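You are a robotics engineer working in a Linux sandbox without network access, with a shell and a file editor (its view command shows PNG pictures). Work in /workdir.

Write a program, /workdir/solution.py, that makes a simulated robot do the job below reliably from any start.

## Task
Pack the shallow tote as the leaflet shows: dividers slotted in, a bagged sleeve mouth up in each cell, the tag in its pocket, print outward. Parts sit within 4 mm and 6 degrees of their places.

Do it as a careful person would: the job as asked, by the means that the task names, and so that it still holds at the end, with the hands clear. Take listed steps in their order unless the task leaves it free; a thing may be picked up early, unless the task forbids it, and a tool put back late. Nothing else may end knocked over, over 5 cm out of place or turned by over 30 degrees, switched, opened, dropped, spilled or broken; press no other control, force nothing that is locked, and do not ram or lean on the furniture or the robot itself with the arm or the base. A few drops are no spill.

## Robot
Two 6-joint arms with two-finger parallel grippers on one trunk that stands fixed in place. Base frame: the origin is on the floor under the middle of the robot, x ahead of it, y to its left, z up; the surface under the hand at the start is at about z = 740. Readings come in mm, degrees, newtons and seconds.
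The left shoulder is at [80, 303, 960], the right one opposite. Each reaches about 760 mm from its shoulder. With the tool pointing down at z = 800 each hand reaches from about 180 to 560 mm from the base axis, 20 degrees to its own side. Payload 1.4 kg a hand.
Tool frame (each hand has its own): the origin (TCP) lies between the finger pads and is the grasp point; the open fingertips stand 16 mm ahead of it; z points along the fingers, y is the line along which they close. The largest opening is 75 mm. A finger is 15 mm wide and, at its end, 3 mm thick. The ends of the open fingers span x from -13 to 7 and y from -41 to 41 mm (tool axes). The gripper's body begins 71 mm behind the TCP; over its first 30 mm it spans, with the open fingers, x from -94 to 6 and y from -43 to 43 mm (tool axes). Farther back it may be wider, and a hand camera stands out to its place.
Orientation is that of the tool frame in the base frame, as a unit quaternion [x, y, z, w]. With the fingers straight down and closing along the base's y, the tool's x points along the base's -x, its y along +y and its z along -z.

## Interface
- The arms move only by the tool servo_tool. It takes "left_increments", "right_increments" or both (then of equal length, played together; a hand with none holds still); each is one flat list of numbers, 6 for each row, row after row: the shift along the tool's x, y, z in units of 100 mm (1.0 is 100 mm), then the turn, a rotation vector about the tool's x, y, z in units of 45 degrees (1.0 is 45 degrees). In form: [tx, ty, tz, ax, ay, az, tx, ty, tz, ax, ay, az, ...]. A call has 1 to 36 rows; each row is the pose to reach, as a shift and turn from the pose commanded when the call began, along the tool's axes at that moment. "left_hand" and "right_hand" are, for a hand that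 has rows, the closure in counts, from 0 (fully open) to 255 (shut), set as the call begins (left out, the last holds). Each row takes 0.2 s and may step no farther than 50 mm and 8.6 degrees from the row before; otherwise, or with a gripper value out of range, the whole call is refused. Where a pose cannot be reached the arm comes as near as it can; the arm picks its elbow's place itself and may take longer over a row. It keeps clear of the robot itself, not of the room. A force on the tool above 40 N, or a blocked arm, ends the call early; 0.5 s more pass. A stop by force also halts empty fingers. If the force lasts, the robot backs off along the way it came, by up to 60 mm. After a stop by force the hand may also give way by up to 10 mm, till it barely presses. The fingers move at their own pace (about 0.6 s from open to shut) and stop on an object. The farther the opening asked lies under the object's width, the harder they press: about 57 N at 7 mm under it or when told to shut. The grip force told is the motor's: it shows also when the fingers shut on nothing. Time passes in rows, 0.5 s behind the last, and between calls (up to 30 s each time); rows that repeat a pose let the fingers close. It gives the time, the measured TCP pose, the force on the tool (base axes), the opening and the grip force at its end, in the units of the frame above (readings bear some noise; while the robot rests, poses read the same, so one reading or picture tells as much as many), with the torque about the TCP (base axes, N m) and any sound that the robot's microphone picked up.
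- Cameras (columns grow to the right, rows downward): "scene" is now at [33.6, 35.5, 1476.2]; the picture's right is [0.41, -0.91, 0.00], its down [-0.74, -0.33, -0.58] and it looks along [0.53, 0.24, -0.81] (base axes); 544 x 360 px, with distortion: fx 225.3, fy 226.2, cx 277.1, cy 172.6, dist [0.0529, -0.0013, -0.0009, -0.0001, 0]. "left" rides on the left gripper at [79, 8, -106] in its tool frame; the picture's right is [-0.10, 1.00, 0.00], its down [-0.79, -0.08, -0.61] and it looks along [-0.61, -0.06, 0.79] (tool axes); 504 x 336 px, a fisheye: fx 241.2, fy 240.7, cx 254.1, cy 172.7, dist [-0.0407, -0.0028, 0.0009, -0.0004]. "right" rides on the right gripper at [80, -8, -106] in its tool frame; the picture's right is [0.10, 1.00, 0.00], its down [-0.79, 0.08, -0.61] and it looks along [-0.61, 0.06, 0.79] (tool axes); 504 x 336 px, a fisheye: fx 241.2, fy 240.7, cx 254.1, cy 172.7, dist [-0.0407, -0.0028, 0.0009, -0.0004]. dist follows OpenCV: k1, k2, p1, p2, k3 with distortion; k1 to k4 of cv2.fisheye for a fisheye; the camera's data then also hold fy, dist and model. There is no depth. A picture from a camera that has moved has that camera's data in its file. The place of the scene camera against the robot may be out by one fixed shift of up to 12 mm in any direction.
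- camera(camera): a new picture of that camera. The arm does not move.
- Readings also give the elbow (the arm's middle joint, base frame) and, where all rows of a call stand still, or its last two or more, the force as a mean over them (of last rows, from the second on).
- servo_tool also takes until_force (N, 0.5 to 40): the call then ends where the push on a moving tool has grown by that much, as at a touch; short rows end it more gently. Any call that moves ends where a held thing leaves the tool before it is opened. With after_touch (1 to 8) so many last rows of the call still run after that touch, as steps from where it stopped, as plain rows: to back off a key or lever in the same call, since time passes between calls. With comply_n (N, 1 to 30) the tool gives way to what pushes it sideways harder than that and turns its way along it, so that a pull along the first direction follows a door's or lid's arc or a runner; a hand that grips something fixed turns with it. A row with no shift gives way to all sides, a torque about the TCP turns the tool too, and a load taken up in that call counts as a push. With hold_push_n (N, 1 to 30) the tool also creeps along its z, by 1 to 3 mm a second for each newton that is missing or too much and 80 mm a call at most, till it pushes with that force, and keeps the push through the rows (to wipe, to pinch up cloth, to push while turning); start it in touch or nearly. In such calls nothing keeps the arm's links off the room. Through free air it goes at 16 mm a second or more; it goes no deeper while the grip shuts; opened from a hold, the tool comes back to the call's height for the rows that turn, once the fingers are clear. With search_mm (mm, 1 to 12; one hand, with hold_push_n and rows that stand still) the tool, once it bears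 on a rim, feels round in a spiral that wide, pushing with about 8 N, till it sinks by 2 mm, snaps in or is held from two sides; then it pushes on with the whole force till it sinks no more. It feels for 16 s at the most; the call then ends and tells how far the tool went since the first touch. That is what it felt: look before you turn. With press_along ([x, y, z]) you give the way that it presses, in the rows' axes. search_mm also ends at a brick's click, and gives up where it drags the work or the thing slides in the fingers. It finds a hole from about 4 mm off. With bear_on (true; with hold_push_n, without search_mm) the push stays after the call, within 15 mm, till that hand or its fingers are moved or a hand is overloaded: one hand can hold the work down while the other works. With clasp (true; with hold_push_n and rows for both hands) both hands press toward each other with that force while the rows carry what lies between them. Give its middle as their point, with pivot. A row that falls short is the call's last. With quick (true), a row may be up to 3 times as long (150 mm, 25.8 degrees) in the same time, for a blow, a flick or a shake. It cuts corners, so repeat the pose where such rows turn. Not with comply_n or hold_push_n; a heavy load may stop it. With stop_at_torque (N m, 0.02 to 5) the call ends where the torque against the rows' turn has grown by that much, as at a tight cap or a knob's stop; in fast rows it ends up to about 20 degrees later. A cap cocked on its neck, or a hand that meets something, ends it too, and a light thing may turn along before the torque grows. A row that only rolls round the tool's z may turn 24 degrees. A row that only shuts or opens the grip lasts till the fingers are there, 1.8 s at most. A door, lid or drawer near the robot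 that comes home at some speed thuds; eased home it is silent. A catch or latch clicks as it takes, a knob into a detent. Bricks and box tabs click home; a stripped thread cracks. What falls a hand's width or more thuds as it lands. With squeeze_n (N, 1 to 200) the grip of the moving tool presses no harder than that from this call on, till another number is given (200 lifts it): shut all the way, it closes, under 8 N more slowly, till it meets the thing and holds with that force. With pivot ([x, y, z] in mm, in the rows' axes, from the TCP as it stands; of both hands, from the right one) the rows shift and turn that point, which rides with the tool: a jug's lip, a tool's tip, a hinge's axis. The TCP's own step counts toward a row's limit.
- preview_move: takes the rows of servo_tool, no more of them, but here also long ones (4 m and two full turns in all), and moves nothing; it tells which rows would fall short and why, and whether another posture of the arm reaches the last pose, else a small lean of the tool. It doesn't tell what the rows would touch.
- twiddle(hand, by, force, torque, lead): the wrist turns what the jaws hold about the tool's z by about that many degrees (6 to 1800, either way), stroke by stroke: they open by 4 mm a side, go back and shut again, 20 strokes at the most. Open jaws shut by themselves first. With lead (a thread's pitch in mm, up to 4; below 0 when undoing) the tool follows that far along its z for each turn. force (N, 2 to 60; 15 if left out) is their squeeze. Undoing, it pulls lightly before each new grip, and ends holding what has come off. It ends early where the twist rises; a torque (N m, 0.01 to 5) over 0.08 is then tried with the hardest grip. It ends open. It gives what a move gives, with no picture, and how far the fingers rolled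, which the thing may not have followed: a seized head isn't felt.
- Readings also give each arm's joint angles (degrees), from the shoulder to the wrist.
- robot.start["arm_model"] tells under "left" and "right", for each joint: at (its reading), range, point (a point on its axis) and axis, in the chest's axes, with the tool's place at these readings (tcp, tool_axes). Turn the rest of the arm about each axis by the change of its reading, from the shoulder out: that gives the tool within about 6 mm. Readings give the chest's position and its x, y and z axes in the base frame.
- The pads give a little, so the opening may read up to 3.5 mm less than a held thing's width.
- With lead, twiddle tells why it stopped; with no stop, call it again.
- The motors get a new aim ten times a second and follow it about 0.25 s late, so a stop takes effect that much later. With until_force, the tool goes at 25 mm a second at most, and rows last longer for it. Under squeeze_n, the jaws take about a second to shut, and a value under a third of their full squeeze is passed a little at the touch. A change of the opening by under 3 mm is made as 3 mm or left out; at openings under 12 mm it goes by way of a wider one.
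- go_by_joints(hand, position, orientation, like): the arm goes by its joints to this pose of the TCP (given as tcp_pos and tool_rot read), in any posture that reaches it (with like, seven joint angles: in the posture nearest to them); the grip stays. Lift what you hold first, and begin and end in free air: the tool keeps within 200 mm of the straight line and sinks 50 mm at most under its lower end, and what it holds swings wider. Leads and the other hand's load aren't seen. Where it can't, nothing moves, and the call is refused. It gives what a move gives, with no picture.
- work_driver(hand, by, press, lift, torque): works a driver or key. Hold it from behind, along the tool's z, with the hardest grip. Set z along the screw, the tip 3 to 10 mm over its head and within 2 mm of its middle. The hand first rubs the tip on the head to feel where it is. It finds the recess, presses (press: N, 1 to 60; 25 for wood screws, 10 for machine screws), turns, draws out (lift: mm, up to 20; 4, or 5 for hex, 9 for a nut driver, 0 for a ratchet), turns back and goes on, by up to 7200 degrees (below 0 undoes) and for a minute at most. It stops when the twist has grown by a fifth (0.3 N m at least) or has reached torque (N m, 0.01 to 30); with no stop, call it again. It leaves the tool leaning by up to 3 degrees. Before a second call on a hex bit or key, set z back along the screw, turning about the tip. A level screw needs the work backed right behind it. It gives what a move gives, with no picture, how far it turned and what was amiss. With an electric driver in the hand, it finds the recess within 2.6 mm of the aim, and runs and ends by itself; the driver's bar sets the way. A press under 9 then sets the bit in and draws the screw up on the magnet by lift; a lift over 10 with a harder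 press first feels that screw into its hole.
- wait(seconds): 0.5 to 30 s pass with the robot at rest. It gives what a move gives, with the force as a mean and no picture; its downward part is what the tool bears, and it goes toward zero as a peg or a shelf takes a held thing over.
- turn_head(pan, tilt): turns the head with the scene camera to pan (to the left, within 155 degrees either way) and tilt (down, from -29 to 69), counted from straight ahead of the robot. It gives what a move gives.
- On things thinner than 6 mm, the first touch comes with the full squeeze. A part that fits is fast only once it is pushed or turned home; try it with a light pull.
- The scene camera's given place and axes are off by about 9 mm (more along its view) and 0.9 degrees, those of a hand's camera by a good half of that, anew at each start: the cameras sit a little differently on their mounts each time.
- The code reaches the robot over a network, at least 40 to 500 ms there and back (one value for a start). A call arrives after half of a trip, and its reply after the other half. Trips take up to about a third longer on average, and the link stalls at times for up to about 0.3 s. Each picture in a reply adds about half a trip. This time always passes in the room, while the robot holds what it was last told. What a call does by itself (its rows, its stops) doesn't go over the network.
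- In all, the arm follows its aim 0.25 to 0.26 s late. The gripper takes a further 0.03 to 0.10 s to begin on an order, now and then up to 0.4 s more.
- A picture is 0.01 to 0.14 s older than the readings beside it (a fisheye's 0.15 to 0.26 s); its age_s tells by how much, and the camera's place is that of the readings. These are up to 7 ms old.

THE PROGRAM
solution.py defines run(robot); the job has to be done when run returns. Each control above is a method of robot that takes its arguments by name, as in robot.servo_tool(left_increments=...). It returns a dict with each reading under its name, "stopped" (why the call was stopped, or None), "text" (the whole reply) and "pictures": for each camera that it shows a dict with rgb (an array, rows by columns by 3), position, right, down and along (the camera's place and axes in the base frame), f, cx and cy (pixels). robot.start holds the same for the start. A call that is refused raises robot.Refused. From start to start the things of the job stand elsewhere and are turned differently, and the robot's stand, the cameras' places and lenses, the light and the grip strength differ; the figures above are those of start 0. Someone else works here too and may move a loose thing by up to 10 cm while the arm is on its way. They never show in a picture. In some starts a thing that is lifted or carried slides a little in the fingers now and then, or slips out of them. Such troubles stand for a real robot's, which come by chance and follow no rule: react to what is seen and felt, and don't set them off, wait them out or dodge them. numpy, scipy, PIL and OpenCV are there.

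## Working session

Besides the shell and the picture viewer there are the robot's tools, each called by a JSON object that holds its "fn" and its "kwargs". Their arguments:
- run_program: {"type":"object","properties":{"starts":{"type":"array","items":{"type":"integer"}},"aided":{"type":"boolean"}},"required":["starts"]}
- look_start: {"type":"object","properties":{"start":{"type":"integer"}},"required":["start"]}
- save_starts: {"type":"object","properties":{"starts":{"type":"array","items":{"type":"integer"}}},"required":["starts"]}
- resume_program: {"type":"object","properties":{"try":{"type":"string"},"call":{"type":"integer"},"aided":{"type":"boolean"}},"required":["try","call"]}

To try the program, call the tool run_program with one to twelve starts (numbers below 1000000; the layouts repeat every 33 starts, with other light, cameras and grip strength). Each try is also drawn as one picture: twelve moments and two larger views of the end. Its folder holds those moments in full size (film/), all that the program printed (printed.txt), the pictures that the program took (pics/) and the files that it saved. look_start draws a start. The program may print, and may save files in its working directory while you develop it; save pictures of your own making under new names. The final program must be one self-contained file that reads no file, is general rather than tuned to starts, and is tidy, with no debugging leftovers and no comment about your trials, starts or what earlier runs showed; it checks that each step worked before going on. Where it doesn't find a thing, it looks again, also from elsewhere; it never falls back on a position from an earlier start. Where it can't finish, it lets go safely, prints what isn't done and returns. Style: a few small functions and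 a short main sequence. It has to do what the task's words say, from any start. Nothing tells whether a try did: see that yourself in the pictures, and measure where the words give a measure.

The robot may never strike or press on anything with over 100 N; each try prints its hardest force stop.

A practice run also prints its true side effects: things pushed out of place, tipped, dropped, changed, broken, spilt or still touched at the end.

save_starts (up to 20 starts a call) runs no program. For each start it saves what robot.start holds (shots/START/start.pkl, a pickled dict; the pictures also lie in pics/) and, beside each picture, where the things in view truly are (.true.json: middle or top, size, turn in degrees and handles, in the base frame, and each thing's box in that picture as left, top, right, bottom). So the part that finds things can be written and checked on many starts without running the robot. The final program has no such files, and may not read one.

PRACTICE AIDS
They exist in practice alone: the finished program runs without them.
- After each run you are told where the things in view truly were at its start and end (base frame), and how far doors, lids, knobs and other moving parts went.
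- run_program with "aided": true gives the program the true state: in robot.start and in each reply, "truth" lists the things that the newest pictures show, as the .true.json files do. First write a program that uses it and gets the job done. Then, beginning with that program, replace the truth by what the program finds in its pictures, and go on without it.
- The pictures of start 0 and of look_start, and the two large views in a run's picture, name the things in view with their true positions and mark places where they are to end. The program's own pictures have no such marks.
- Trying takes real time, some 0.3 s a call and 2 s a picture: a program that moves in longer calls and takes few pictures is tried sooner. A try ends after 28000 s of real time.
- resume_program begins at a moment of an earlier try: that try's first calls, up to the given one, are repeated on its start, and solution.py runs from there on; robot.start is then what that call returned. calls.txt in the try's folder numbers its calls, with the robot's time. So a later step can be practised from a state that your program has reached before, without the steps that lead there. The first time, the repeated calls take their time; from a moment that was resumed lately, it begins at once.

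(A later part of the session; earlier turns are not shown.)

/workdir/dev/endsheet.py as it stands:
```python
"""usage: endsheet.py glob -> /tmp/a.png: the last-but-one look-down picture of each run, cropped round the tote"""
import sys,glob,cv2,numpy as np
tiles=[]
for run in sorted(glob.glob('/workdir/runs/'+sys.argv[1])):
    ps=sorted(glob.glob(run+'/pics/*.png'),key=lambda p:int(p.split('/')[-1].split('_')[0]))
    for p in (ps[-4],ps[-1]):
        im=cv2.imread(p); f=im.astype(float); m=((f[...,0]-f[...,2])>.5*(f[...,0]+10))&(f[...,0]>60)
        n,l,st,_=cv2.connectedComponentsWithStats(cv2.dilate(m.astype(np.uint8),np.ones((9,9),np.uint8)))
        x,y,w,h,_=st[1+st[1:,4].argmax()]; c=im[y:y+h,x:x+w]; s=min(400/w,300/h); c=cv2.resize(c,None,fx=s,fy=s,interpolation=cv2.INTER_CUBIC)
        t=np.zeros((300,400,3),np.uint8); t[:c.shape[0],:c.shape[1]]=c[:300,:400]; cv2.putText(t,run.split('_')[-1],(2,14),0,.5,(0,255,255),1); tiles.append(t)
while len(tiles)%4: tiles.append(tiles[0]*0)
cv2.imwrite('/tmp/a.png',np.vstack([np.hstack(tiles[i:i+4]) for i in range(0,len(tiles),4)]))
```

{"fn": "run_program", "kwargs": {"starts": [152,153,154,155,156,157,158,159,160,161,162,163]}}

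```text
start 152: the program ran to its end; ended at 778 s after 381 calls; force stops 0; side effects: none; picture: runs/046_start152/film.png
truly, at the start (base frame, mm): shallow blue tote middle [491.0, -47.0, 770.0], turned -5.0 degrees; long divider middle [502.0, -307.0, 768.0], turned 12.0 degrees; cross divider middle [561.0, -344.0, 768.0], turned 12.0 degrees; cross divider middle [570.0, -391.0, 768.0], turned 12.0 degrees; cross divider middle [580.0, -438.0, 768.0], turned 12.0 degrees; green tote tag middle [411.0, -435.0, 783.0], turned -78.0 degrees; small bagged sleeve middle [427.0, 124.0, 755.0], turned -92.0 degrees; small bagged sleeve middle [336.0, 300.0, 755.0], turned -18.0 degrees; small bagged sleeve middle [426.0, 425.0, 755.0], turned 37.0 degrees; small bagged sleeve middle [302.0, 412.0, 755.0], turned 76.0 degrees; small bagged sleeve middle [503.0, 225.0, 755.0], turned -99.0 degrees; small bagged sleeve middle [571.0, 340.0, 755.0], turned 96.0 degrees; small bagged sleeve middle [600.0, 204.0, 755.0], turned 26.0 degrees; small bagged sleeve middle [419.0, 240.0, 755.0], turned 129.0 degrees; divider stand middle [514.0, -378.0, 753.0], turned -78.0 degrees
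truly, at the end (base frame, mm): shallow blue tote middle [455.0, 17.0, 770.0], turned 52.0 degrees; long divider middle [451.0, 19.0, 764.0], turned 52.0 degrees; cross divider middle [451.0, 20.0, 764.0], turned 143.0 degrees; cross divider middle [410.0, -35.0, 764.0], turned 143.0 degrees; cross divider middle [493.0, 74.0, 764.0], turned 142.0 degrees; green tote tag middle [533.0, -43.0, 785.0], turned 53.0 degrees; small bagged sleeve middle [465.0, -35.0, 759.0], turned -175.0 degrees; small bagged sleeve middle [507.0, 20.0, 759.0], turned -24.0 degrees; small bagged sleeve middle [480.0, 131.0, 759.0], turned -91.0 degrees; small bagged sleeve middle [549.0, 74.0, 759.0], turned 91.0 degrees; small bagged sleeve middle [438.0, 75.0, 759.0], turned -28.0 degrees; small bagged sleeve middle [396.0, 19.0, 759.0], turned 164.0 degrees; small bagged sleeve middle [352.0, -37.0, 759.0], turned 109.0 degrees; small bagged sleeve middle [424.0, -89.0, 759.0], turned 31.0 degrees
Setback: a sleeve is not where it was.
Setback: what the left hand held has slipped out.

start 153: the program ran to its end; ended at 697 s after 399 calls; force stops 0; side effects: none; picture: runs/046_start153/film.png
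truly, at the start (base frame, mm): shallow blue tote middle [469.0, 45.0, 770.0], turned -95.0 degrees; long divider middle [439.0, -223.0, 768.0], turned -10.0 degrees; cross divider middle [480.0, -279.0, 768.0], turned -10.0 degrees; cross divider middle [472.0, -326.0, 768.0], turned -10.0 degrees; cross divider middle [464.0, -373.0, 768.0], turned -10.0 degrees; green tote tag middle [308.0, -308.0, 783.0], turned -100.0 degrees; small bagged sleeve middle [552.0, 257.0, 755.0], turned -103.0 degrees; small bagged sleeve middle [623.0, 516.0, 755.0], turned -56.0 degrees; small bagged sleeve middle [404.0, 304.0, 755.0], turned 34.0 degrees; small bagged sleeve middle [295.0, 137.0, 755.0], turned -111.0 degrees; small bagged sleeve middle [281.0, 249.0, 755.0], turned -37.0 degrees; small bagged sleeve middle [445.0, 462.0, 755.0], turned 138.0 degrees; small bagged sleeve middle [636.0, 248.0, 755.0], turned -167.0 degrees; small bagged sleeve middle [299.0, 376.0, 755.0], turned -160.0 degrees; divider stand middle [424.0, -293.0, 753.0], turned -100.0 degrees
truly, at the end (base frame, mm): shallow blue tote middle [451.0, 28.0, 770.0], turned -95.0 degrees; long divider middle [454.0, 27.0, 764.0], turned 85.0 degrees; cross divider middle [454.0, 28.0, 764.0], turned -5.0 degrees; cross divider middle [459.0, 97.0, 764.0], turned -5.0 degrees; cross divider middle [448.0, -41.0, 764.0], turned -5.0 degrees; green tote tag middle [352.0, 36.0, 785.0], turned -95.0 degrees; small bagged sleeve middle [500.0, 58.0, 759.0], turned -177.0 degrees; small bagged sleeve middle [402.0, -72.0, 759.0], turned 180.0 degrees; small bagged sleeve middle [490.0, -81.0, 759.0], turned -30.0 degrees; small bagged sleeve middle [418.0, 135.0, 759.0], turned 176.0 degrees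; small bagged sleeve middle [406.0, -3.0, 759.0], turned -71.0 degrees; small bagged sleeve middle [495.0, -11.0, 759.0], turned 44.0 degrees; small bagged sleeve middle [507.0, 128.0, 759.0], turned 114.0 degrees; small bagged sleeve middle [412.0, 65.0, 759.0], turned 61.0 degrees; yellow grease tin middle [365.0, -795.0, 755.0], turned -100.0 degrees; blue bearing box middle [320.0, -890.0, 751.0], turned -84.0 degrees
Setback: what the left hand held has slipped out.
Setback: the sleeve is not in the middle of its seat.
Setback: what the left hand held has slipped out.

start 154: the program ran to its end; ended at 663 s after 389 calls; force stops 0; side effects: none; picture: runs/046_start154/film.png
truly, at the start (base frame, mm): shallow blue tote middle [545.0, 109.0, 770.0], turned -85.0 degrees; long divider middle [492.0, -174.0, 768.0], turned 27.0 degrees; cross divider middle [558.0, -195.0, 768.0], turned 27.0 degrees; cross divider middle [580.0, -237.0, 768.0], turned 27.0 degrees; cross divider middle [601.0, -280.0, 768.0], turned 27.0 degrees; green tote tag middle [438.0, -322.0, 783.0], turned -63.0 degrees; small bagged sleeve middle [655.0, 414.0, 755.0], turned 56.0 degrees; small bagged sleeve middle [429.0, 332.0, 755.0], turned -107.0 degrees; small bagged sleeve middle [298.0, 366.0, 755.0], turned -44.0 degrees; small bagged sleeve middle [717.0, 287.0, 755.0], turned -19.0 degrees; small bagged sleeve middle [633.0, 528.0, 755.0], turned -44.0 degrees; small bagged sleeve middle [343.0, 491.0, 755.0], turned 135.0 degrees; small bagged sleeve middle [362.0, 166.0, 755.0], turned 47.0 degrees; small bagged sleeve middle [338.0, 279.0, 755.0], turned -15.0 degrees; divider stand middle [522.0, -240.0, 753.0], turned -63.0 degrees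; yellow grease tin middle [415.0, -745.0, 755.0], turned -100.0 degrees
truly, at the end (base frame, mm): shallow blue tote middle [470.0, 65.0, 770.0], turned -67.0 degrees; long divider middle [473.0, 67.0, 764.0], turned 113.0 degrees; cross divider middle [474.0, 67.0, 764.0], turned 23.0 degrees; cross divider middle [447.0, 131.0, 764.0], turned 23.0 degrees; cross divider middle [500.0, 3.0, 764.0], turned 23.0 degrees; green tote tag middle [379.0, 28.0, 785.0], turned -67.0 degrees; small bagged sleeve middle [473.0, -45.0, 759.0], turned -40.0 degrees; small bagged sleeve middle [501.0, 116.0, 759.0], turned 172.0 degrees; small bagged sleeve middle [393.0, 146.0, 759.0], turned -125.0 degrees; small bagged sleeve middle [419.0, 82.0, 759.0], turned -100.0 degrees; small bagged sleeve middle [446.0, 18.0, 759.0], turned -140.0 degrees; small bagged sleeve middle [526.0, 54.0, 759.0], turned 24.0 degrees; small bagged sleeve middle [475.0, 181.0, 759.0], turned 12.0 degrees; small bagged sleeve middle [552.0, -11.0, 759.0], turned -51.0 degrees; yellow grease tin middle [415.0, -745.0, 755.0], turned -100.0 degrees; blue bearing box middle [370.0, -840.0, 751.0], turned -84.0 degrees

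start 155: the program ran to its end; ended at 603 s after 365 calls; force stops 0; side effects: none; picture: runs/046_start155/film.png
truly, at the start (base frame, mm): shallow blue tote middle [379.0, 154.0, 770.0], turned 179.0 degrees; long divider middle [462.0, -77.0, 768.0], turned -29.0 degrees; cross divider middle [483.0, -143.0, 768.0], turned -29.0 degrees; cross divider middle [460.0, -185.0, 768.0], turned -29.0 degrees; cross divider middle [437.0, -227.0, 768.0], turned -29.0 degrees; green tote tag middle [310.0, -116.0, 783.0], turned -119.0 degrees; small bagged sleeve middle [236.0, 405.0, 755.0], turned -13.0 degrees; small bagged sleeve middle [337.0, 346.0, 755.0], turned 135.0 degrees; small bagged sleeve middle [303.0, 636.0, 755.0], turned 55.0 degrees; small bagged sleeve middle [240.0, 307.0, 755.0], turned 9.0 degrees; small bagged sleeve middle [541.0, 314.0, 755.0], turned 113.0 degrees; small bagged sleeve middle [430.0, 394.0, 755.0], turned -15.0 degrees; small bagged sleeve middle [511.0, 407.0, 755.0], turned 31.0 degrees; small bagged sleeve middle [423.0, 476.0, 755.0], turned 66.0 degrees; divider stand middle [425.0, -139.0, 753.0], turned -119.0 degrees
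truly, at the end (base frame, mm): shallow blue tote middle [414.0, 188.0, 770.0], turned -125.0 degrees; long divider middle [417.0, 186.0, 764.0], turned 55.0 degrees; cross divider middle [417.0, 185.0, 764.0], turned 145.0 degrees; cross divider middle [457.0, 242.0, 764.0], turned 145.0 degrees; cross divider middle [377.0, 129.0, 764.0], turned 145.0 degrees; green tote tag middle [334.0, 244.0, 785.0], turned -125.0 degrees; small bagged sleeve middle [361.0, 184.0, 759.0], turned -18.0 degrees; small bagged sleeve middle [402.0, 240.0, 759.0], turned -155.0 degrees; small bagged sleeve middle [434.0, 132.0, 759.0], turned 49.0 degrees; small bagged sleeve middle [321.0, 127.0, 759.0], turned -12.0 degrees; small bagged sleeve middle [512.0, 246.0, 759.0], turned 153.0 degrees; small bagged sleeve middle [394.0, 75.0, 759.0], turned -35.0 degrees; small bagged sleeve middle [472.0, 188.0, 759.0], turned 86.0 degrees; small bagged sleeve middle [440.0, 298.0, 759.0], turned -74.0 degrees; yellow grease tin middle [315.0, -745.0, 755.0], turned -100.0 degrees; blue bearing box middle [270.0, -840.0, 751.0], turned -84.0 degrees

start 156: the program ran to its end; ended at 702 s after 355 calls; force stops 0; side effects: none; picture: runs/046_start156/film.png
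truly, at the start (base frame, mm): shallow blue tote middle [412.0, -23.0, 770.0], turned -89.0 degrees; long divider middle [423.0, -308.0, 768.0], turned 11.0 degrees; cross divider middle [481.0, -346.0, 768.0], turned 11.0 degrees; cross divider middle [490.0, -393.0, 768.0], turned 11.0 degrees; cross divider middle [499.0, -440.0, 768.0], turned 11.0 degrees; green tote tag middle [330.0, -434.0, 783.0], turned -79.0 degrees; small bagged sleeve middle [292.0, 419.0, 755.0], turned -41.0 degrees; small bagged sleeve middle [217.0, 242.0, 755.0], turned 75.0 degrees; small bagged sleeve middle [256.0, 139.0, 755.0], turned -167.0 degrees; small bagged sleeve middle [228.0, -65.0, 755.0], turned 166.0 degrees; small bagged sleeve middle [590.0, 270.0, 755.0], turned -116.0 degrees; small bagged sleeve middle [403.0, 213.0, 755.0], turned 112.0 degrees; small bagged sleeve middle [486.0, 230.0, 755.0], turned -147.0 degrees; small bagged sleeve middle [584.0, -99.0, 755.0], turned 64.0 degrees; divider stand middle [434.0, -379.0, 753.0], turned -79.0 degrees
truly, at the end (base frame, mm): shallow blue tote middle [371.0, -26.0, 770.0], turned -70.0 degrees; long divider middle [375.0, -25.0, 764.0], turned 110.0 degrees; cross divider middle [375.0, -24.0, 764.0], turned 20.0 degrees; cross divider middle [352.0, 40.0, 764.0], turned 19.0 degrees; cross divider middle [398.0, -90.0, 764.0], turned 20.0 degrees; green tote tag middle [279.0, -59.0, 785.0], turned -70.0 degrees; small bagged sleeve middle [299.0, 57.0, 759.0], turned -141.0 degrees; small bagged sleeve middle [367.0, -137.0, 759.0], turned 125.0 degrees; small bagged sleeve middle [321.0, -7.0, 759.0], turned -147.0 degrees; small bagged sleeve middle [426.0, -42.0, 759.0], turned -128.0 degrees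; small bagged sleeve middle [381.0, 88.0, 759.0], turned -171.0 degrees; small bagged sleeve middle [452.0, -108.0, 759.0], turned 89.0 degrees; small bagged sleeve middle [406.0, 23.0, 759.0], turned 143.0 degrees; small bagged sleeve middle [344.0, -73.0, 759.0], turned -6.0 degrees; divider stand middle [434.0, -379.0, 753.0], turned -79.0 degrees

start 157: the program ran to its end; ended at 641 s after 390 calls; force stops 0; side effects: none; picture: runs/046_start157/film.png
truly, at the start (base frame, mm): shallow blue tote middle [431.0, 37.0, 770.0], turned -172.0 degrees; long divider middle [504.0, -167.0, 768.0], turned 0.0 degrees; cross divider middle [553.0, -215.0, 768.0], turned 0.0 degrees; cross divider middle [553.0, -263.0, 768.0], turned 0.0 degrees; cross divider middle [553.0, -311.0, 768.0], turned 0.0 degrees; green tote tag middle [388.0, -273.0, 783.0], turned -90.0 degrees; small bagged sleeve middle [490.0, 472.0, 755.0], turned 93.0 degrees; small bagged sleeve middle [470.0, 237.0, 755.0], turned -168.0 degrees; small bagged sleeve middle [466.0, 394.0, 755.0], turned -1.0 degrees; small bagged sleeve middle [350.0, 240.0, 755.0], turned -110.0 degrees; small bagged sleeve middle [318.0, 623.0, 755.0], turned -113.0 degrees; small bagged sleeve middle [606.0, 275.0, 755.0], turned 126.0 degrees; small bagged sleeve middle [364.0, 376.0, 755.0], turned 44.0 degrees; small bagged sleeve middle [582.0, 441.0, 755.0], turned 83.0 degrees; divider stand middle [501.0, -239.0, 753.0], turned -90.0 degrees; yellow grease tin middle [365.0, -745.0, 755.0], turned -100.0 degrees
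truly, at the end (base frame, mm): shallow blue tote middle [407.0, 21.0, 770.0], turned -169.0 degrees; long divider middle [407.0, 17.0, 764.0], turned 11.0 degrees; cross divider middle [407.0, 17.0, 764.0], turned 102.0 degrees; cross divider middle [475.0, 31.0, 764.0], turned 101.0 degrees; cross divider middle [339.0, 4.0, 764.0], turned 101.0 degrees; green tote tag middle [388.0, 118.0, 785.0], turned -168.0 degrees; small bagged sleeve middle [382.0, -33.0, 759.0], turned 73.0 degrees; small bagged sleeve middle [501.0, 83.0, 759.0], turned -143.0 degrees; small bagged sleeve middle [315.0, -46.0, 759.0], turned -6.0 degrees; small bagged sleeve middle [297.0, 41.0, 759.0], turned -84.0 degrees; small bagged sleeve middle [432.0, 69.0, 759.0], turned -147.0 degrees; small bagged sleeve middle [517.0, -5.0, 759.0], turned 106.0 degrees; small bagged sleeve middle [366.0, 55.0, 759.0], turned 40.0 degrees; small bagged sleeve middle [448.0, -18.0, 759.0], turned 63.0 degrees; yellow grease tin middle [365.0, -745.0, 755.0], turned -100.0 degrees; blue bearing box middle [320.0, -840.0, 751.0], turned -84.0 degrees

start 158: the program ran to its end; ended at 523 s after 323 calls; force stops 0; side effects: none; picture: runs/046_start158/film.png
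truly, at the start (base frame, mm): shallow blue tote middle [460.0, -5.0, 770.0], turned -19.0 degrees; long divider middle [444.0, -217.0, 768.0], turned -9.0 degrees; cross divider middle [486.0, -272.0, 768.0], turned -9.0 degrees; cross divider middle [478.0, -320.0, 768.0], turned -9.0 degrees; cross divider middle [471.0, -367.0, 768.0], turned -9.0 degrees; green tote tag middle [314.0, -305.0, 783.0], turned -99.0 degrees; small bagged sleeve middle [476.0, 294.0, 755.0], turned -155.0 degrees; small bagged sleeve middle [360.0, 268.0, 755.0], turned 157.0 degrees; small bagged sleeve middle [603.0, 379.0, 755.0], turned 56.0 degrees; small bagged sleeve middle [569.0, 290.0, 755.0], turned 2.0 degrees; small bagged sleeve middle [398.0, 409.0, 755.0], turned -65.0 degrees; small bagged sleeve middle [306.0, 496.0, 755.0], turned -28.0 degrees; small bagged sleeve middle [467.0, 200.0, 755.0], turned -42.0 degrees; small bagged sleeve middle [517.0, 457.0, 755.0], turned -27.0 degrees; divider stand middle [430.0, -288.0, 753.0], turned -99.0 degrees
truly, at the end (base frame, mm): shallow blue tote middle [423.0, 35.0, 770.0], turned -20.0 degrees; long divider middle [425.0, 38.0, 764.0], turned -20.0 degrees; cross divider middle [424.0, 38.0, 764.0], turned 70.0 degrees; cross divider middle [360.0, 62.0, 764.0], turned 70.0 degrees; cross divider middle [490.0, 14.0, 764.0], turned 70.0 degrees; green tote tag middle [390.0, -57.0, 785.0], turned -20.0 degrees; small bagged sleeve middle [313.0, 33.0, 759.0], turned -174.0 degrees; small bagged sleeve middle [508.0, -40.0, 759.0], turned 123.0 degrees; small bagged sleeve middle [342.0, 116.0, 759.0], turned 37.0 degrees; small bagged sleeve middle [408.0, 93.0, 759.0], turned -2.0 degrees; small bagged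 sleeve middle [375.0, 10.0, 759.0], turned -84.0 degrees; small bagged sleeve middle [441.0, -15.0, 759.0], turned -78.0 degrees; small bagged sleeve middle [538.0, 45.0, 759.0], turned -31.0 degrees; small bagged sleeve middle [472.0, 68.0, 759.0], turned -46.0 degrees; yellow grease tin middle [365.0, -795.0, 755.0], turned -100.0 degrees; blue bearing box middle [320.0, -890.0, 751.0], turned -84.0 degrees

start 159: the program ran to its end; ended at 737 s after 416 calls; force stops 0; side effects: none; picture: runs/046_start159/film.png
truly, at the start (base frame, mm): shallow blue tote middle [496.0, 30.0, 770.0], turned 117.0 degrees; long divider middle [483.0, -218.0, 768.0], turned -5.0 degrees; cross divider middle [528.0, -270.0, 768.0], turned -5.0 degrees; cross divider middle [524.0, -318.0, 768.0], turned -5.0 degrees; cross divider middle [519.0, -366.0, 768.0], turned -5.0 degrees; green tote tag middle [358.0, -314.0, 783.0], turned -95.0 degrees; small bagged sleeve middle [484.0, 588.0, 755.0], turned -108.0 degrees; small bagged sleeve middle [440.0, 387.0, 755.0], turned 162.0 degrees; small bagged sleeve middle [504.0, 298.0, 755.0], turned -9.0 degrees; small bagged sleeve middle [316.0, 411.0, 755.0], turned -19.0 degrees; small bagged sleeve middle [714.0, 460.0, 755.0], turned 37.0 degrees; small bagged sleeve middle [629.0, 398.0, 755.0], turned 140.0 degrees; small bagged sleeve middle [631.0, 277.0, 755.0], turned 166.0 degrees; small bagged sleeve middle [390.0, 520.0, 755.0], turned -149.0 degrees; divider stand middle [474.0, -289.0, 753.0], turned -95.0 degrees
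truly, at the end (base frame, mm): shallow blue tote middle [455.0, 33.0, 770.0], turned 52.0 degrees; long divider middle [452.0, 35.0, 764.0], turned 52.0 degrees; cross divider middle [452.0, 35.0, 764.0], turned -38.0 degrees; cross divider middle [410.0, -19.0, 764.0], turned -38.0 degrees; cross divider middle [495.0, 89.0, 764.0], turned -38.0 degrees; green tote tag middle [532.0, -27.0, 785.0], turned 52.0 degrees; small bagged sleeve middle [355.0, -19.0, 759.0], turned 78.0 degrees; small bagged sleeve middle [483.0, 146.0, 759.0], turned 19.0 degrees; small bagged sleeve middle [397.0, 36.0, 759.0], turned -153.0 degrees; small bagged sleeve middle [424.0, -73.0, 759.0], turned -175.0 degrees; small bagged sleeve middle [466.0, -19.0, 759.0], turned -77.0 degrees; small bagged sleeve middle [510.0, 36.0, 759.0], turned 38.0 degrees; small bagged sleeve middle [552.0, 89.0, 759.0], turned 52.0 degrees; small bagged sleeve middle [439.0, 90.0, 759.0], turned 52.0 degrees; yellow grease tin middle [415.0, -795.0, 755.0], turned -100.0 degrees
Setback: a sleeve is not where it was.

start 160: the program ran to its end; ended at 604 s after 376 calls; force stops 0; side effects: none; picture: runs/046_start160/film.png
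truly, at the start (base frame, mm): shallow blue tote middle [515.0, -13.0, 770.0], turned 79.0 degrees; long divider middle [453.0, -252.0, 768.0], turned -10.0 degrees; cross divider middle [494.0, -308.0, 768.0], turned -10.0 degrees; cross divider middle [486.0, -355.0, 768.0], turned -10.0 degrees; cross divider middle [478.0, -403.0, 768.0], turned -10.0 degrees; green tote tag middle [322.0, -338.0, 783.0], turned -100.0 degrees; small bagged sleeve middle [339.0, 60.0, 755.0], turned -162.0 degrees; small bagged sleeve middle [440.0, 242.0, 755.0], turned -142.0 degrees; small bagged sleeve middle [377.0, 359.0, 755.0], turned -125.0 degrees; small bagged sleeve middle [527.0, 331.0, 755.0], turned -84.0 degrees; small bagged sleeve middle [295.0, 245.0, 755.0], turned -155.0 degrees; small bagged sleeve middle [338.0, 471.0, 755.0], turned 79.0 degrees; small bagged sleeve middle [525.0, 202.0, 755.0], turned -113.0 degrees; small bagged sleeve middle [329.0, 163.0, 755.0], turned -108.0 degrees; divider stand middle [438.0, -323.0, 753.0], turned -100.0 degrees
truly, at the end (base frame, mm): shallow blue tote middle [417.0, -17.0, 770.0], turned 58.0 degrees; long divider middle [415.0, -15.0, 764.0], turned 58.0 degrees; cross divider middle [415.0, -15.0, 764.0], turned -32.0 degrees; cross divider middle [378.0, -74.0, 764.0], turned -32.0 degrees; cross divider middle [451.0, 43.0, 764.0], turned -32.0 degrees; green tote tag middle [502.0, -69.0, 785.0], turned 58.0 degrees; small bagged sleeve middle [433.0, -67.0, 759.0], turned 150.0 degrees; small bagged sleeve middle [395.0, 39.0, 759.0], turned -70.0 degrees; small bagged sleeve middle [398.0, -126.0, 759.0], turned 127.0 degrees; small bagged sleeve middle [358.0, -20.0, 759.0], turned 154.0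 degrees; small bagged sleeve middle [507.0, 51.0, 759.0], turned 97.0 degrees; small bagged sleeve middle [432.0, 98.0, 759.0], turned -59.0 degrees; small bagged sleeve middle [322.0, -80.0, 759.0], turned -56.0 degrees; small bagged sleeve middle [470.0, -10.0, 759.0], turned -6.0 degrees; yellow grease tin middle [365.0, -845.0, 755.0], turned -100.0 degrees

start 161: the program ran to its end; ended at 696 s after 389 calls; force stops 0; side effects: none; picture: runs/046_start161/film.png
truly, at the start (base frame, mm): shallow blue tote middle [483.0, -48.0, 770.0], turned -149.0 degrees; long divider middle [463.0, -280.0, 768.0], turned 10.0 degrees; cross divider middle [521.0, -318.0, 768.0], turned 10.0 degrees; cross divider middle [530.0, -365.0, 768.0], turned 10.0 degrees; cross divider middle [538.0, -412.0, 768.0], turned 10.0 degrees; green tote tag middle [369.0, -406.0, 783.0], turned -80.0 degrees; small bagged sleeve middle [489.0, 214.0, 755.0], turned 68.0 degrees; small bagged sleeve middle [562.0, 491.0, 755.0], turned -93.0 degrees; small bagged sleeve middle [455.0, 411.0, 755.0], turned 66.0 degrees; small bagged sleeve middle [341.0, 395.0, 755.0], turned 126.0 degrees; small bagged sleeve middle [424.0, 318.0, 755.0], turned -82.0 degrees; small bagged sleeve middle [507.0, 333.0, 755.0], turned 96.0 degrees; small bagged sleeve middle [583.0, 298.0, 755.0], turned -78.0 degrees; small bagged sleeve middle [586.0, 179.0, 755.0], turned 118.0 degrees; divider stand middle [474.0, -351.0, 753.0], turned -80.0 degrees
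truly, at the end (base frame, mm): shallow blue tote middle [429.0, 10.0, 770.0], turned -106.0 degrees; long divider middle [432.0, 9.0, 764.0], turned 74.0 degrees; cross divider middle [433.0, 9.0, 764.0], turned 164.0 degrees; cross divider middle [452.0, 75.0, 764.0], turned -16.0 degrees; cross divider middle [413.0, -57.0, 764.0], turned -16.0 degrees; green tote tag middle [335.0, 38.0, 785.0], turned -106.0 degrees; small bagged sleeve middle [418.0, 120.0, 759.0], turned -8.0 degrees; small bagged sleeve middle [484.0, 32.0, 759.0], turned 161.0 degrees; small bagged sleeve middle [399.0, 55.0, 759.0], turned -58.0 degrees; small bagged sleeve middle [361.0, -78.0, 759.0], turned 140.0 degrees; small bagged sleeve middle [380.0, -13.0, 759.0], turned 172.0 degrees; small bagged sleeve middle [447.0, -102.0, 759.0], turned 21.0 degrees; small bagged sleeve middle [464.0, -37.0, 759.0], turned -154.0 degrees; small bagged sleeve middle [503.0, 95.0, 759.0], turned 12.0 degrees; yellow grease tin middle [415.0, -845.0, 755.0], turned -100.0 degrees
Setback: what the left hand held has slipped out.

start 162: the program ran to its end; ended at 661 s after 396 calls; force stops 0; side effects: none; picture: runs/046_start162/film.png
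truly, at the start (base frame, mm): shallow blue tote middle [449.0, 134.0, 770.0], turned -55.0 degrees; long divider middle [425.0, -129.0, 768.0], turned 3.0 degrees; cross divider middle [478.0, -174.0, 768.0], turned 3.0 degrees; cross divider middle [480.0, -222.0, 768.0], turned 3.0 degrees; cross divider middle [483.0, -270.0, 768.0], turned 3.0 degrees; green tote tag middle [316.0, -243.0, 783.0], turned -87.0 degrees; small bagged sleeve middle [601.0, 596.0, 755.0], turned -27.0 degrees; small bagged sleeve middle [370.0, 532.0, 755.0], turned 156.0 degrees; small bagged sleeve middle [341.0, 638.0, 755.0], turned 48.0 degrees; small bagged sleeve middle [385.0, 393.0, 755.0], turned 103.0 degrees; small bagged sleeve middle [468.0, 499.0, 755.0], turned 107.0 degrees; small bagged sleeve middle [273.0, 409.0, 755.0], turned 68.0 degrees; small bagged sleeve middle [633.0, 405.0, 755.0], turned 150.0 degrees; small bagged sleeve middle [536.0, 397.0, 755.0], turned -69.0 degrees; divider stand middle [427.0, -201.0, 753.0], turned -87.0 degrees; yellow grease tin middle [365.0, -695.0, 755.0], turned -100.0 degrees
truly, at the end (base frame, mm): shallow blue tote middle [452.0, 134.0, 770.0], turned -55.0 degrees; long divider middle [454.0, 136.0, 764.0], turned -55.0 degrees; cross divider middle [454.0, 137.0, 764.0], turned 35.0 degrees; cross divider middle [415.0, 193.0, 764.0], turned 35.0 degrees; cross divider middle [495.0, 80.0, 764.0], turned 35.0 degrees; green tote tag middle [372.0, 77.0, 785.0], turned -54.0 degrees; small bagged sleeve middle [438.0, 83.0, 759.0], turned -126.0 degrees; small bagged sleeve middle [550.0, 79.0, 759.0], turned 71.0 degrees; small bagged sleeve middle [510.0, 136.0, 759.0], turned -67.0 degrees; small bagged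 sleeve middle [359.0, 196.0, 759.0], turned 33.0 degrees; small bagged sleeve middle [471.0, 191.0, 759.0], turned 7.0 degrees; small bagged sleeve middle [399.0, 140.0, 759.0], turned -47.0 degrees; small bagged sleeve middle [478.0, 27.0, 759.0], turned 73.0 degrees; small bagged sleeve middle [431.0, 247.0, 759.0], turned -123.0 degrees; yellow grease tin middle [365.0, -695.0, 755.0], turned -100.0 degrees; blue bearing box middle [320.0, -790.0, 751.0], turned -84.0 degrees
Setback: what the left hand held has slipped out.
Setback: the stand is not where it was.
Setback: the stand is not where it was.

start 163: the program ran to its end; ended at 682 s after 402 calls; force stops 0; side effects: none; picture: runs/046_start163/film.png
truly, at the start (base frame, mm): shallow blue tote middle [401.0, 166.0, 770.0], turned 162.0 degrees; long divider middle [389.0, -89.0, 768.0], turned -11.0 degrees; cross divider middle [429.0, -146.0, 768.0], turned -11.0 degrees; cross divider middle [419.0, -193.0, 768.0], turned -11.0 degrees; cross divider middle [410.0, -240.0, 768.0], turned -11.0 degrees; green tote tag middle [255.0, -171.0, 783.0], turned -101.0 degrees; small bagged sleeve middle [271.0, 397.0, 755.0], turned 168.0 degrees; small bagged sleeve middle [264.0, 491.0, 755.0], turned 80.0 degrees; small bagged sleeve middle [343.0, 614.0, 755.0], turned -30.0 degrees; small bagged sleeve middle [385.0, 420.0, 755.0], turned 49.0 degrees; small bagged sleeve middle [429.0, 670.0, 755.0], turned -22.0 degrees; small bagged sleeve middle [435.0, 572.0, 755.0], turned 101.0 degrees; small bagged sleeve middle [545.0, 485.0, 755.0], turned 1.0 degrees; small bagged sleeve middle [576.0, 595.0, 755.0], turned -22.0 degrees; divider stand middle [372.0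, -159.0, 753.0], turned -101.0 degrees; yellow grease tin middle [315.0, -695.0, 755.0], turned -100.0 degrees
truly, at the end (base frame, mm): shallow blue tote middle [402.0, 160.0, 770.0], turned 90.0 degrees; long divider middle [397.0, 159.0, 764.0], turned -90.0 degrees; cross divider middle [398.0, 160.0, 764.0], turned 0.0 degrees; cross divider middle [397.0, 91.0, 764.0], turned 0.0 degrees; cross divider middle [398.0, 229.0, 764.0], turned 0.0 degrees; green tote tag middle [500.0, 160.0, 785.0], turned 90.0 degrees; small bagged sleeve middle [443.0, 194.0, 759.0], turned 19.0 degrees; small bagged sleeve middle [442.0, 126.0, 759.0], turned -98.0 degrees; small bagged sleeve middle [355.0, 265.0, 759.0], turned -148.0 degrees; small bagged sleeve middle [442.0, 56.0, 759.0], turned -54.0 degrees; small bagged sleeve middle [354.0, 127.0, 759.0], turned 167.0 degrees; small bagged sleeve middle [354.0, 195.0, 759.0], turned -17.0 degrees; small bagged sleeve middle [354.0, 56.0, 759.0], turned -117.0 degrees; small bagged sleeve middle [443.0, 264.0, 759.0], turned 24.0 degrees; yellow grease tin middle [315.0, -695.0, 755.0], turned -100.0 degrees; blue bearing box middle [270.0, -790.0, 751.0], turned -84.0 degrees
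Setback: what the left hand held has slipped out.
Setback: the sleeve is not in the middle of its seat.
Setback: something is in the way of the left hand.
```

```bash
cd /workdir; cat dev/endcheck.py | head -30; python dev/endcheck.py <<'E'
152|455 17 52|451 19 52|451 20 143 410 -35 143 493 74 142|533 -43 53|465 -35 507 20 480 131 549 74 438 75 396 19 352 -37 424 -89
153|451 28 -95|454 27 85|454 28 -5 459 97 -5 448 -41 -5|352 36 -95|500 58 402 -72 490 -81 418 135 406 -3 495 -11 507 128 412 65
154|470 65 -67|473 67 113|474 67 23 447 131 23 500 3 23|379 28 -67|473 -45 501 116 393 146 419 82 446 18 526 54 475 181 552 -11
155|414 188 -125|417 186 55|417 185 145 457 242 145 377 129 145|334 244 -125|361 184 402 240 434 132 321 127 512 246 394 75 472 188 440 298
156|371 -26 -70|375 -25 110|375 -24 20 352 40 19 398 -90 20|279 -59 -70|299 57 367 -137 321 -7 426 -42 381 88 452 -108 406 23 344 -73
157|407 21 -169|407 17 11|407 17 102 475 31 101 339 4 101|388 118 -168|382 -33 501 83 315 -46 297 41 432 69 517 -5 366 55 448 -18
158|423 35 -20|425 38 -20|424 38 70 360 62 70 490 14 70|390 -57 -20|313 33 508 -40 342 116 408 93 375 10 441 -15 538 45 472 68
159|455 33 52|452 35 52|452 35 -38 410 -19 -38 495 89 -38|532 -27 52|355 -19 483 146 397 36 424 -73 466 -19 510 36 552 89 439 90
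160|417 -17 58|415 -15 58|415 -15 -32 378 -74 -32 451 43 -32|502 -69 58|433 -67 395 39 398 -126 358 -20 507 51 432 98 322 -80 470 -10
161|429 10 -106|432 9 74|433 9 164 452 75 -16 413 -57 -16|335 38 -106|418 120 484 32 399 55 361 -78 380 -13 447 -102 464 -37 503 95
162|452 134 -55|454 136 -55|454 137 35 415 193 35 495 80 35|372 77 -54|438 83 550 79 510 136 359 196 471 191 399 140 478 27 431 247
163|402 160 90|397 159 -90|398 160 0 397 91 0 398 229 0|500 160 90|443 194 442 126 355 265 442 56 354 127 354 195 354 56 443 264
E
python dev/endsheet.py '046*'
```

```text
"""stdin lines: start | tote x y yaw | long x y yaw | 3 x (cross x y yaw) | tag x y yaw | 8 x (sleeve x y)"""
import sys, numpy as np
seats=dict(long=[(0,0)],cross=[(0,0),(69,0),(-69,0)],tag=[(0,-102.2)],sleeve=[(x,y) for x in(-104,-34.5,34.5,104) for y in(-44.5,44.5)])
for line in sys.stdin:
    if not line.strip(): continue
    f=[np.array(p.split(),float) for p in line.split('|')]
    x,y,a=f[1]; c,s=np.cos(np.radians(a)),np.sin(np.radians(a)); R=np.array([[c,-s],[s,c]]); o=np.array([x,y])+R@[0,4]
    out=[];worst=0;wa=0
    for name,rows,k,turn,mod in(('long',f[2],3,0,180),('cross',f[3],3,90,180),('tag',f[4],3,0,360),('sleeve',f[5],2,0,0)):
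        used=set()
        for r in rows.reshape(-1,k):
            p=R.T@(r[:2]-o); d=np.linalg.norm(np.array(seats[name])-p,axis=1); used.add(d.argmin()); out.append('%.1f'%d.min()); worst=max(worst,d.min())
            if mod: wa=max(wa,abs((r[2]-a-turn+mod/2)%mod-mod/2))
        assert len(used)==len(seats[name]),(f[0],name)
    print(int(f[0][0]),'worst %.1f mm, %d deg:'%(worst,wa),' '.join(out))
152 worst 2.3 mm, 1 deg: 1.0 1.0 0.6 1.3 0.8 0.7 1.4 2.3 1.9 1.0 0.8 2.0 1.4
153 worst 2.3 mm, 0 deg: 1.2 1.0 2.1 1.0 1.3 2.3 0.4 1.2 1.7 1.7 1.4 1.5 1.9
154 worst 3.4 mm, 0 deg: 0.8 0.5 1.0 0.6 1.5 1.6 0.3 1.4 1.1 0.6 2.8 1.6 3.4
155 worst 1.6 mm, 0 deg: 0.4 0.8 0.3 0.7 0.5 1.0 1.5 0.1 1.0 1.5 0.1 1.6 1.6
156 worst 2.4 mm, 1 deg: 0.4 0.7 0.9 0.6 0.6 1.8 1.6 0.5 2.4 0.3 0.9 1.2 1.0
157 worst 2.9 mm, 1 deg: 0.8 0.8 0.9 1.0 0.7 0.4 2.4 0.9 0.2 2.0 2.2 1.0 2.9
158 worst 2.1 mm, 0 deg: 1.0 0.8 0.6 1.4 0.6 1.7 1.8 0.2 1.0 2.1 0.6 0.7 0.8
159 worst 2.5 mm, 0 deg: 0.5 0.5 0.6 1.1 0.6 2.2 2.5 1.5 1.4 0.3 2.0 1.5 1.0
160 worst 1.9 mm, 0 deg: 1.4 1.4 1.1 1.0 1.7 0.7 1.3 1.9 0.7 1.4 1.5 1.3 0.9
161 worst 2.5 mm, 0 deg: 0.9 0.2 0.3 0.9 1.0 1.4 2.5 0.9 0.9 1.1 1.3 2.2 2.1
162 worst 2.9 mm, 1 deg: 1.3 1.5 0.7 0.3 0.8 0.8 2.7 2.9 0.2 1.3 1.0 1.5 1.1
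163 worst 1.8 mm, 0 deg: 1.4 0.0 1.0 0.0 0.2 0.7 0.7 1.8 0.5 1.6 0.7 0.5 0.5
```

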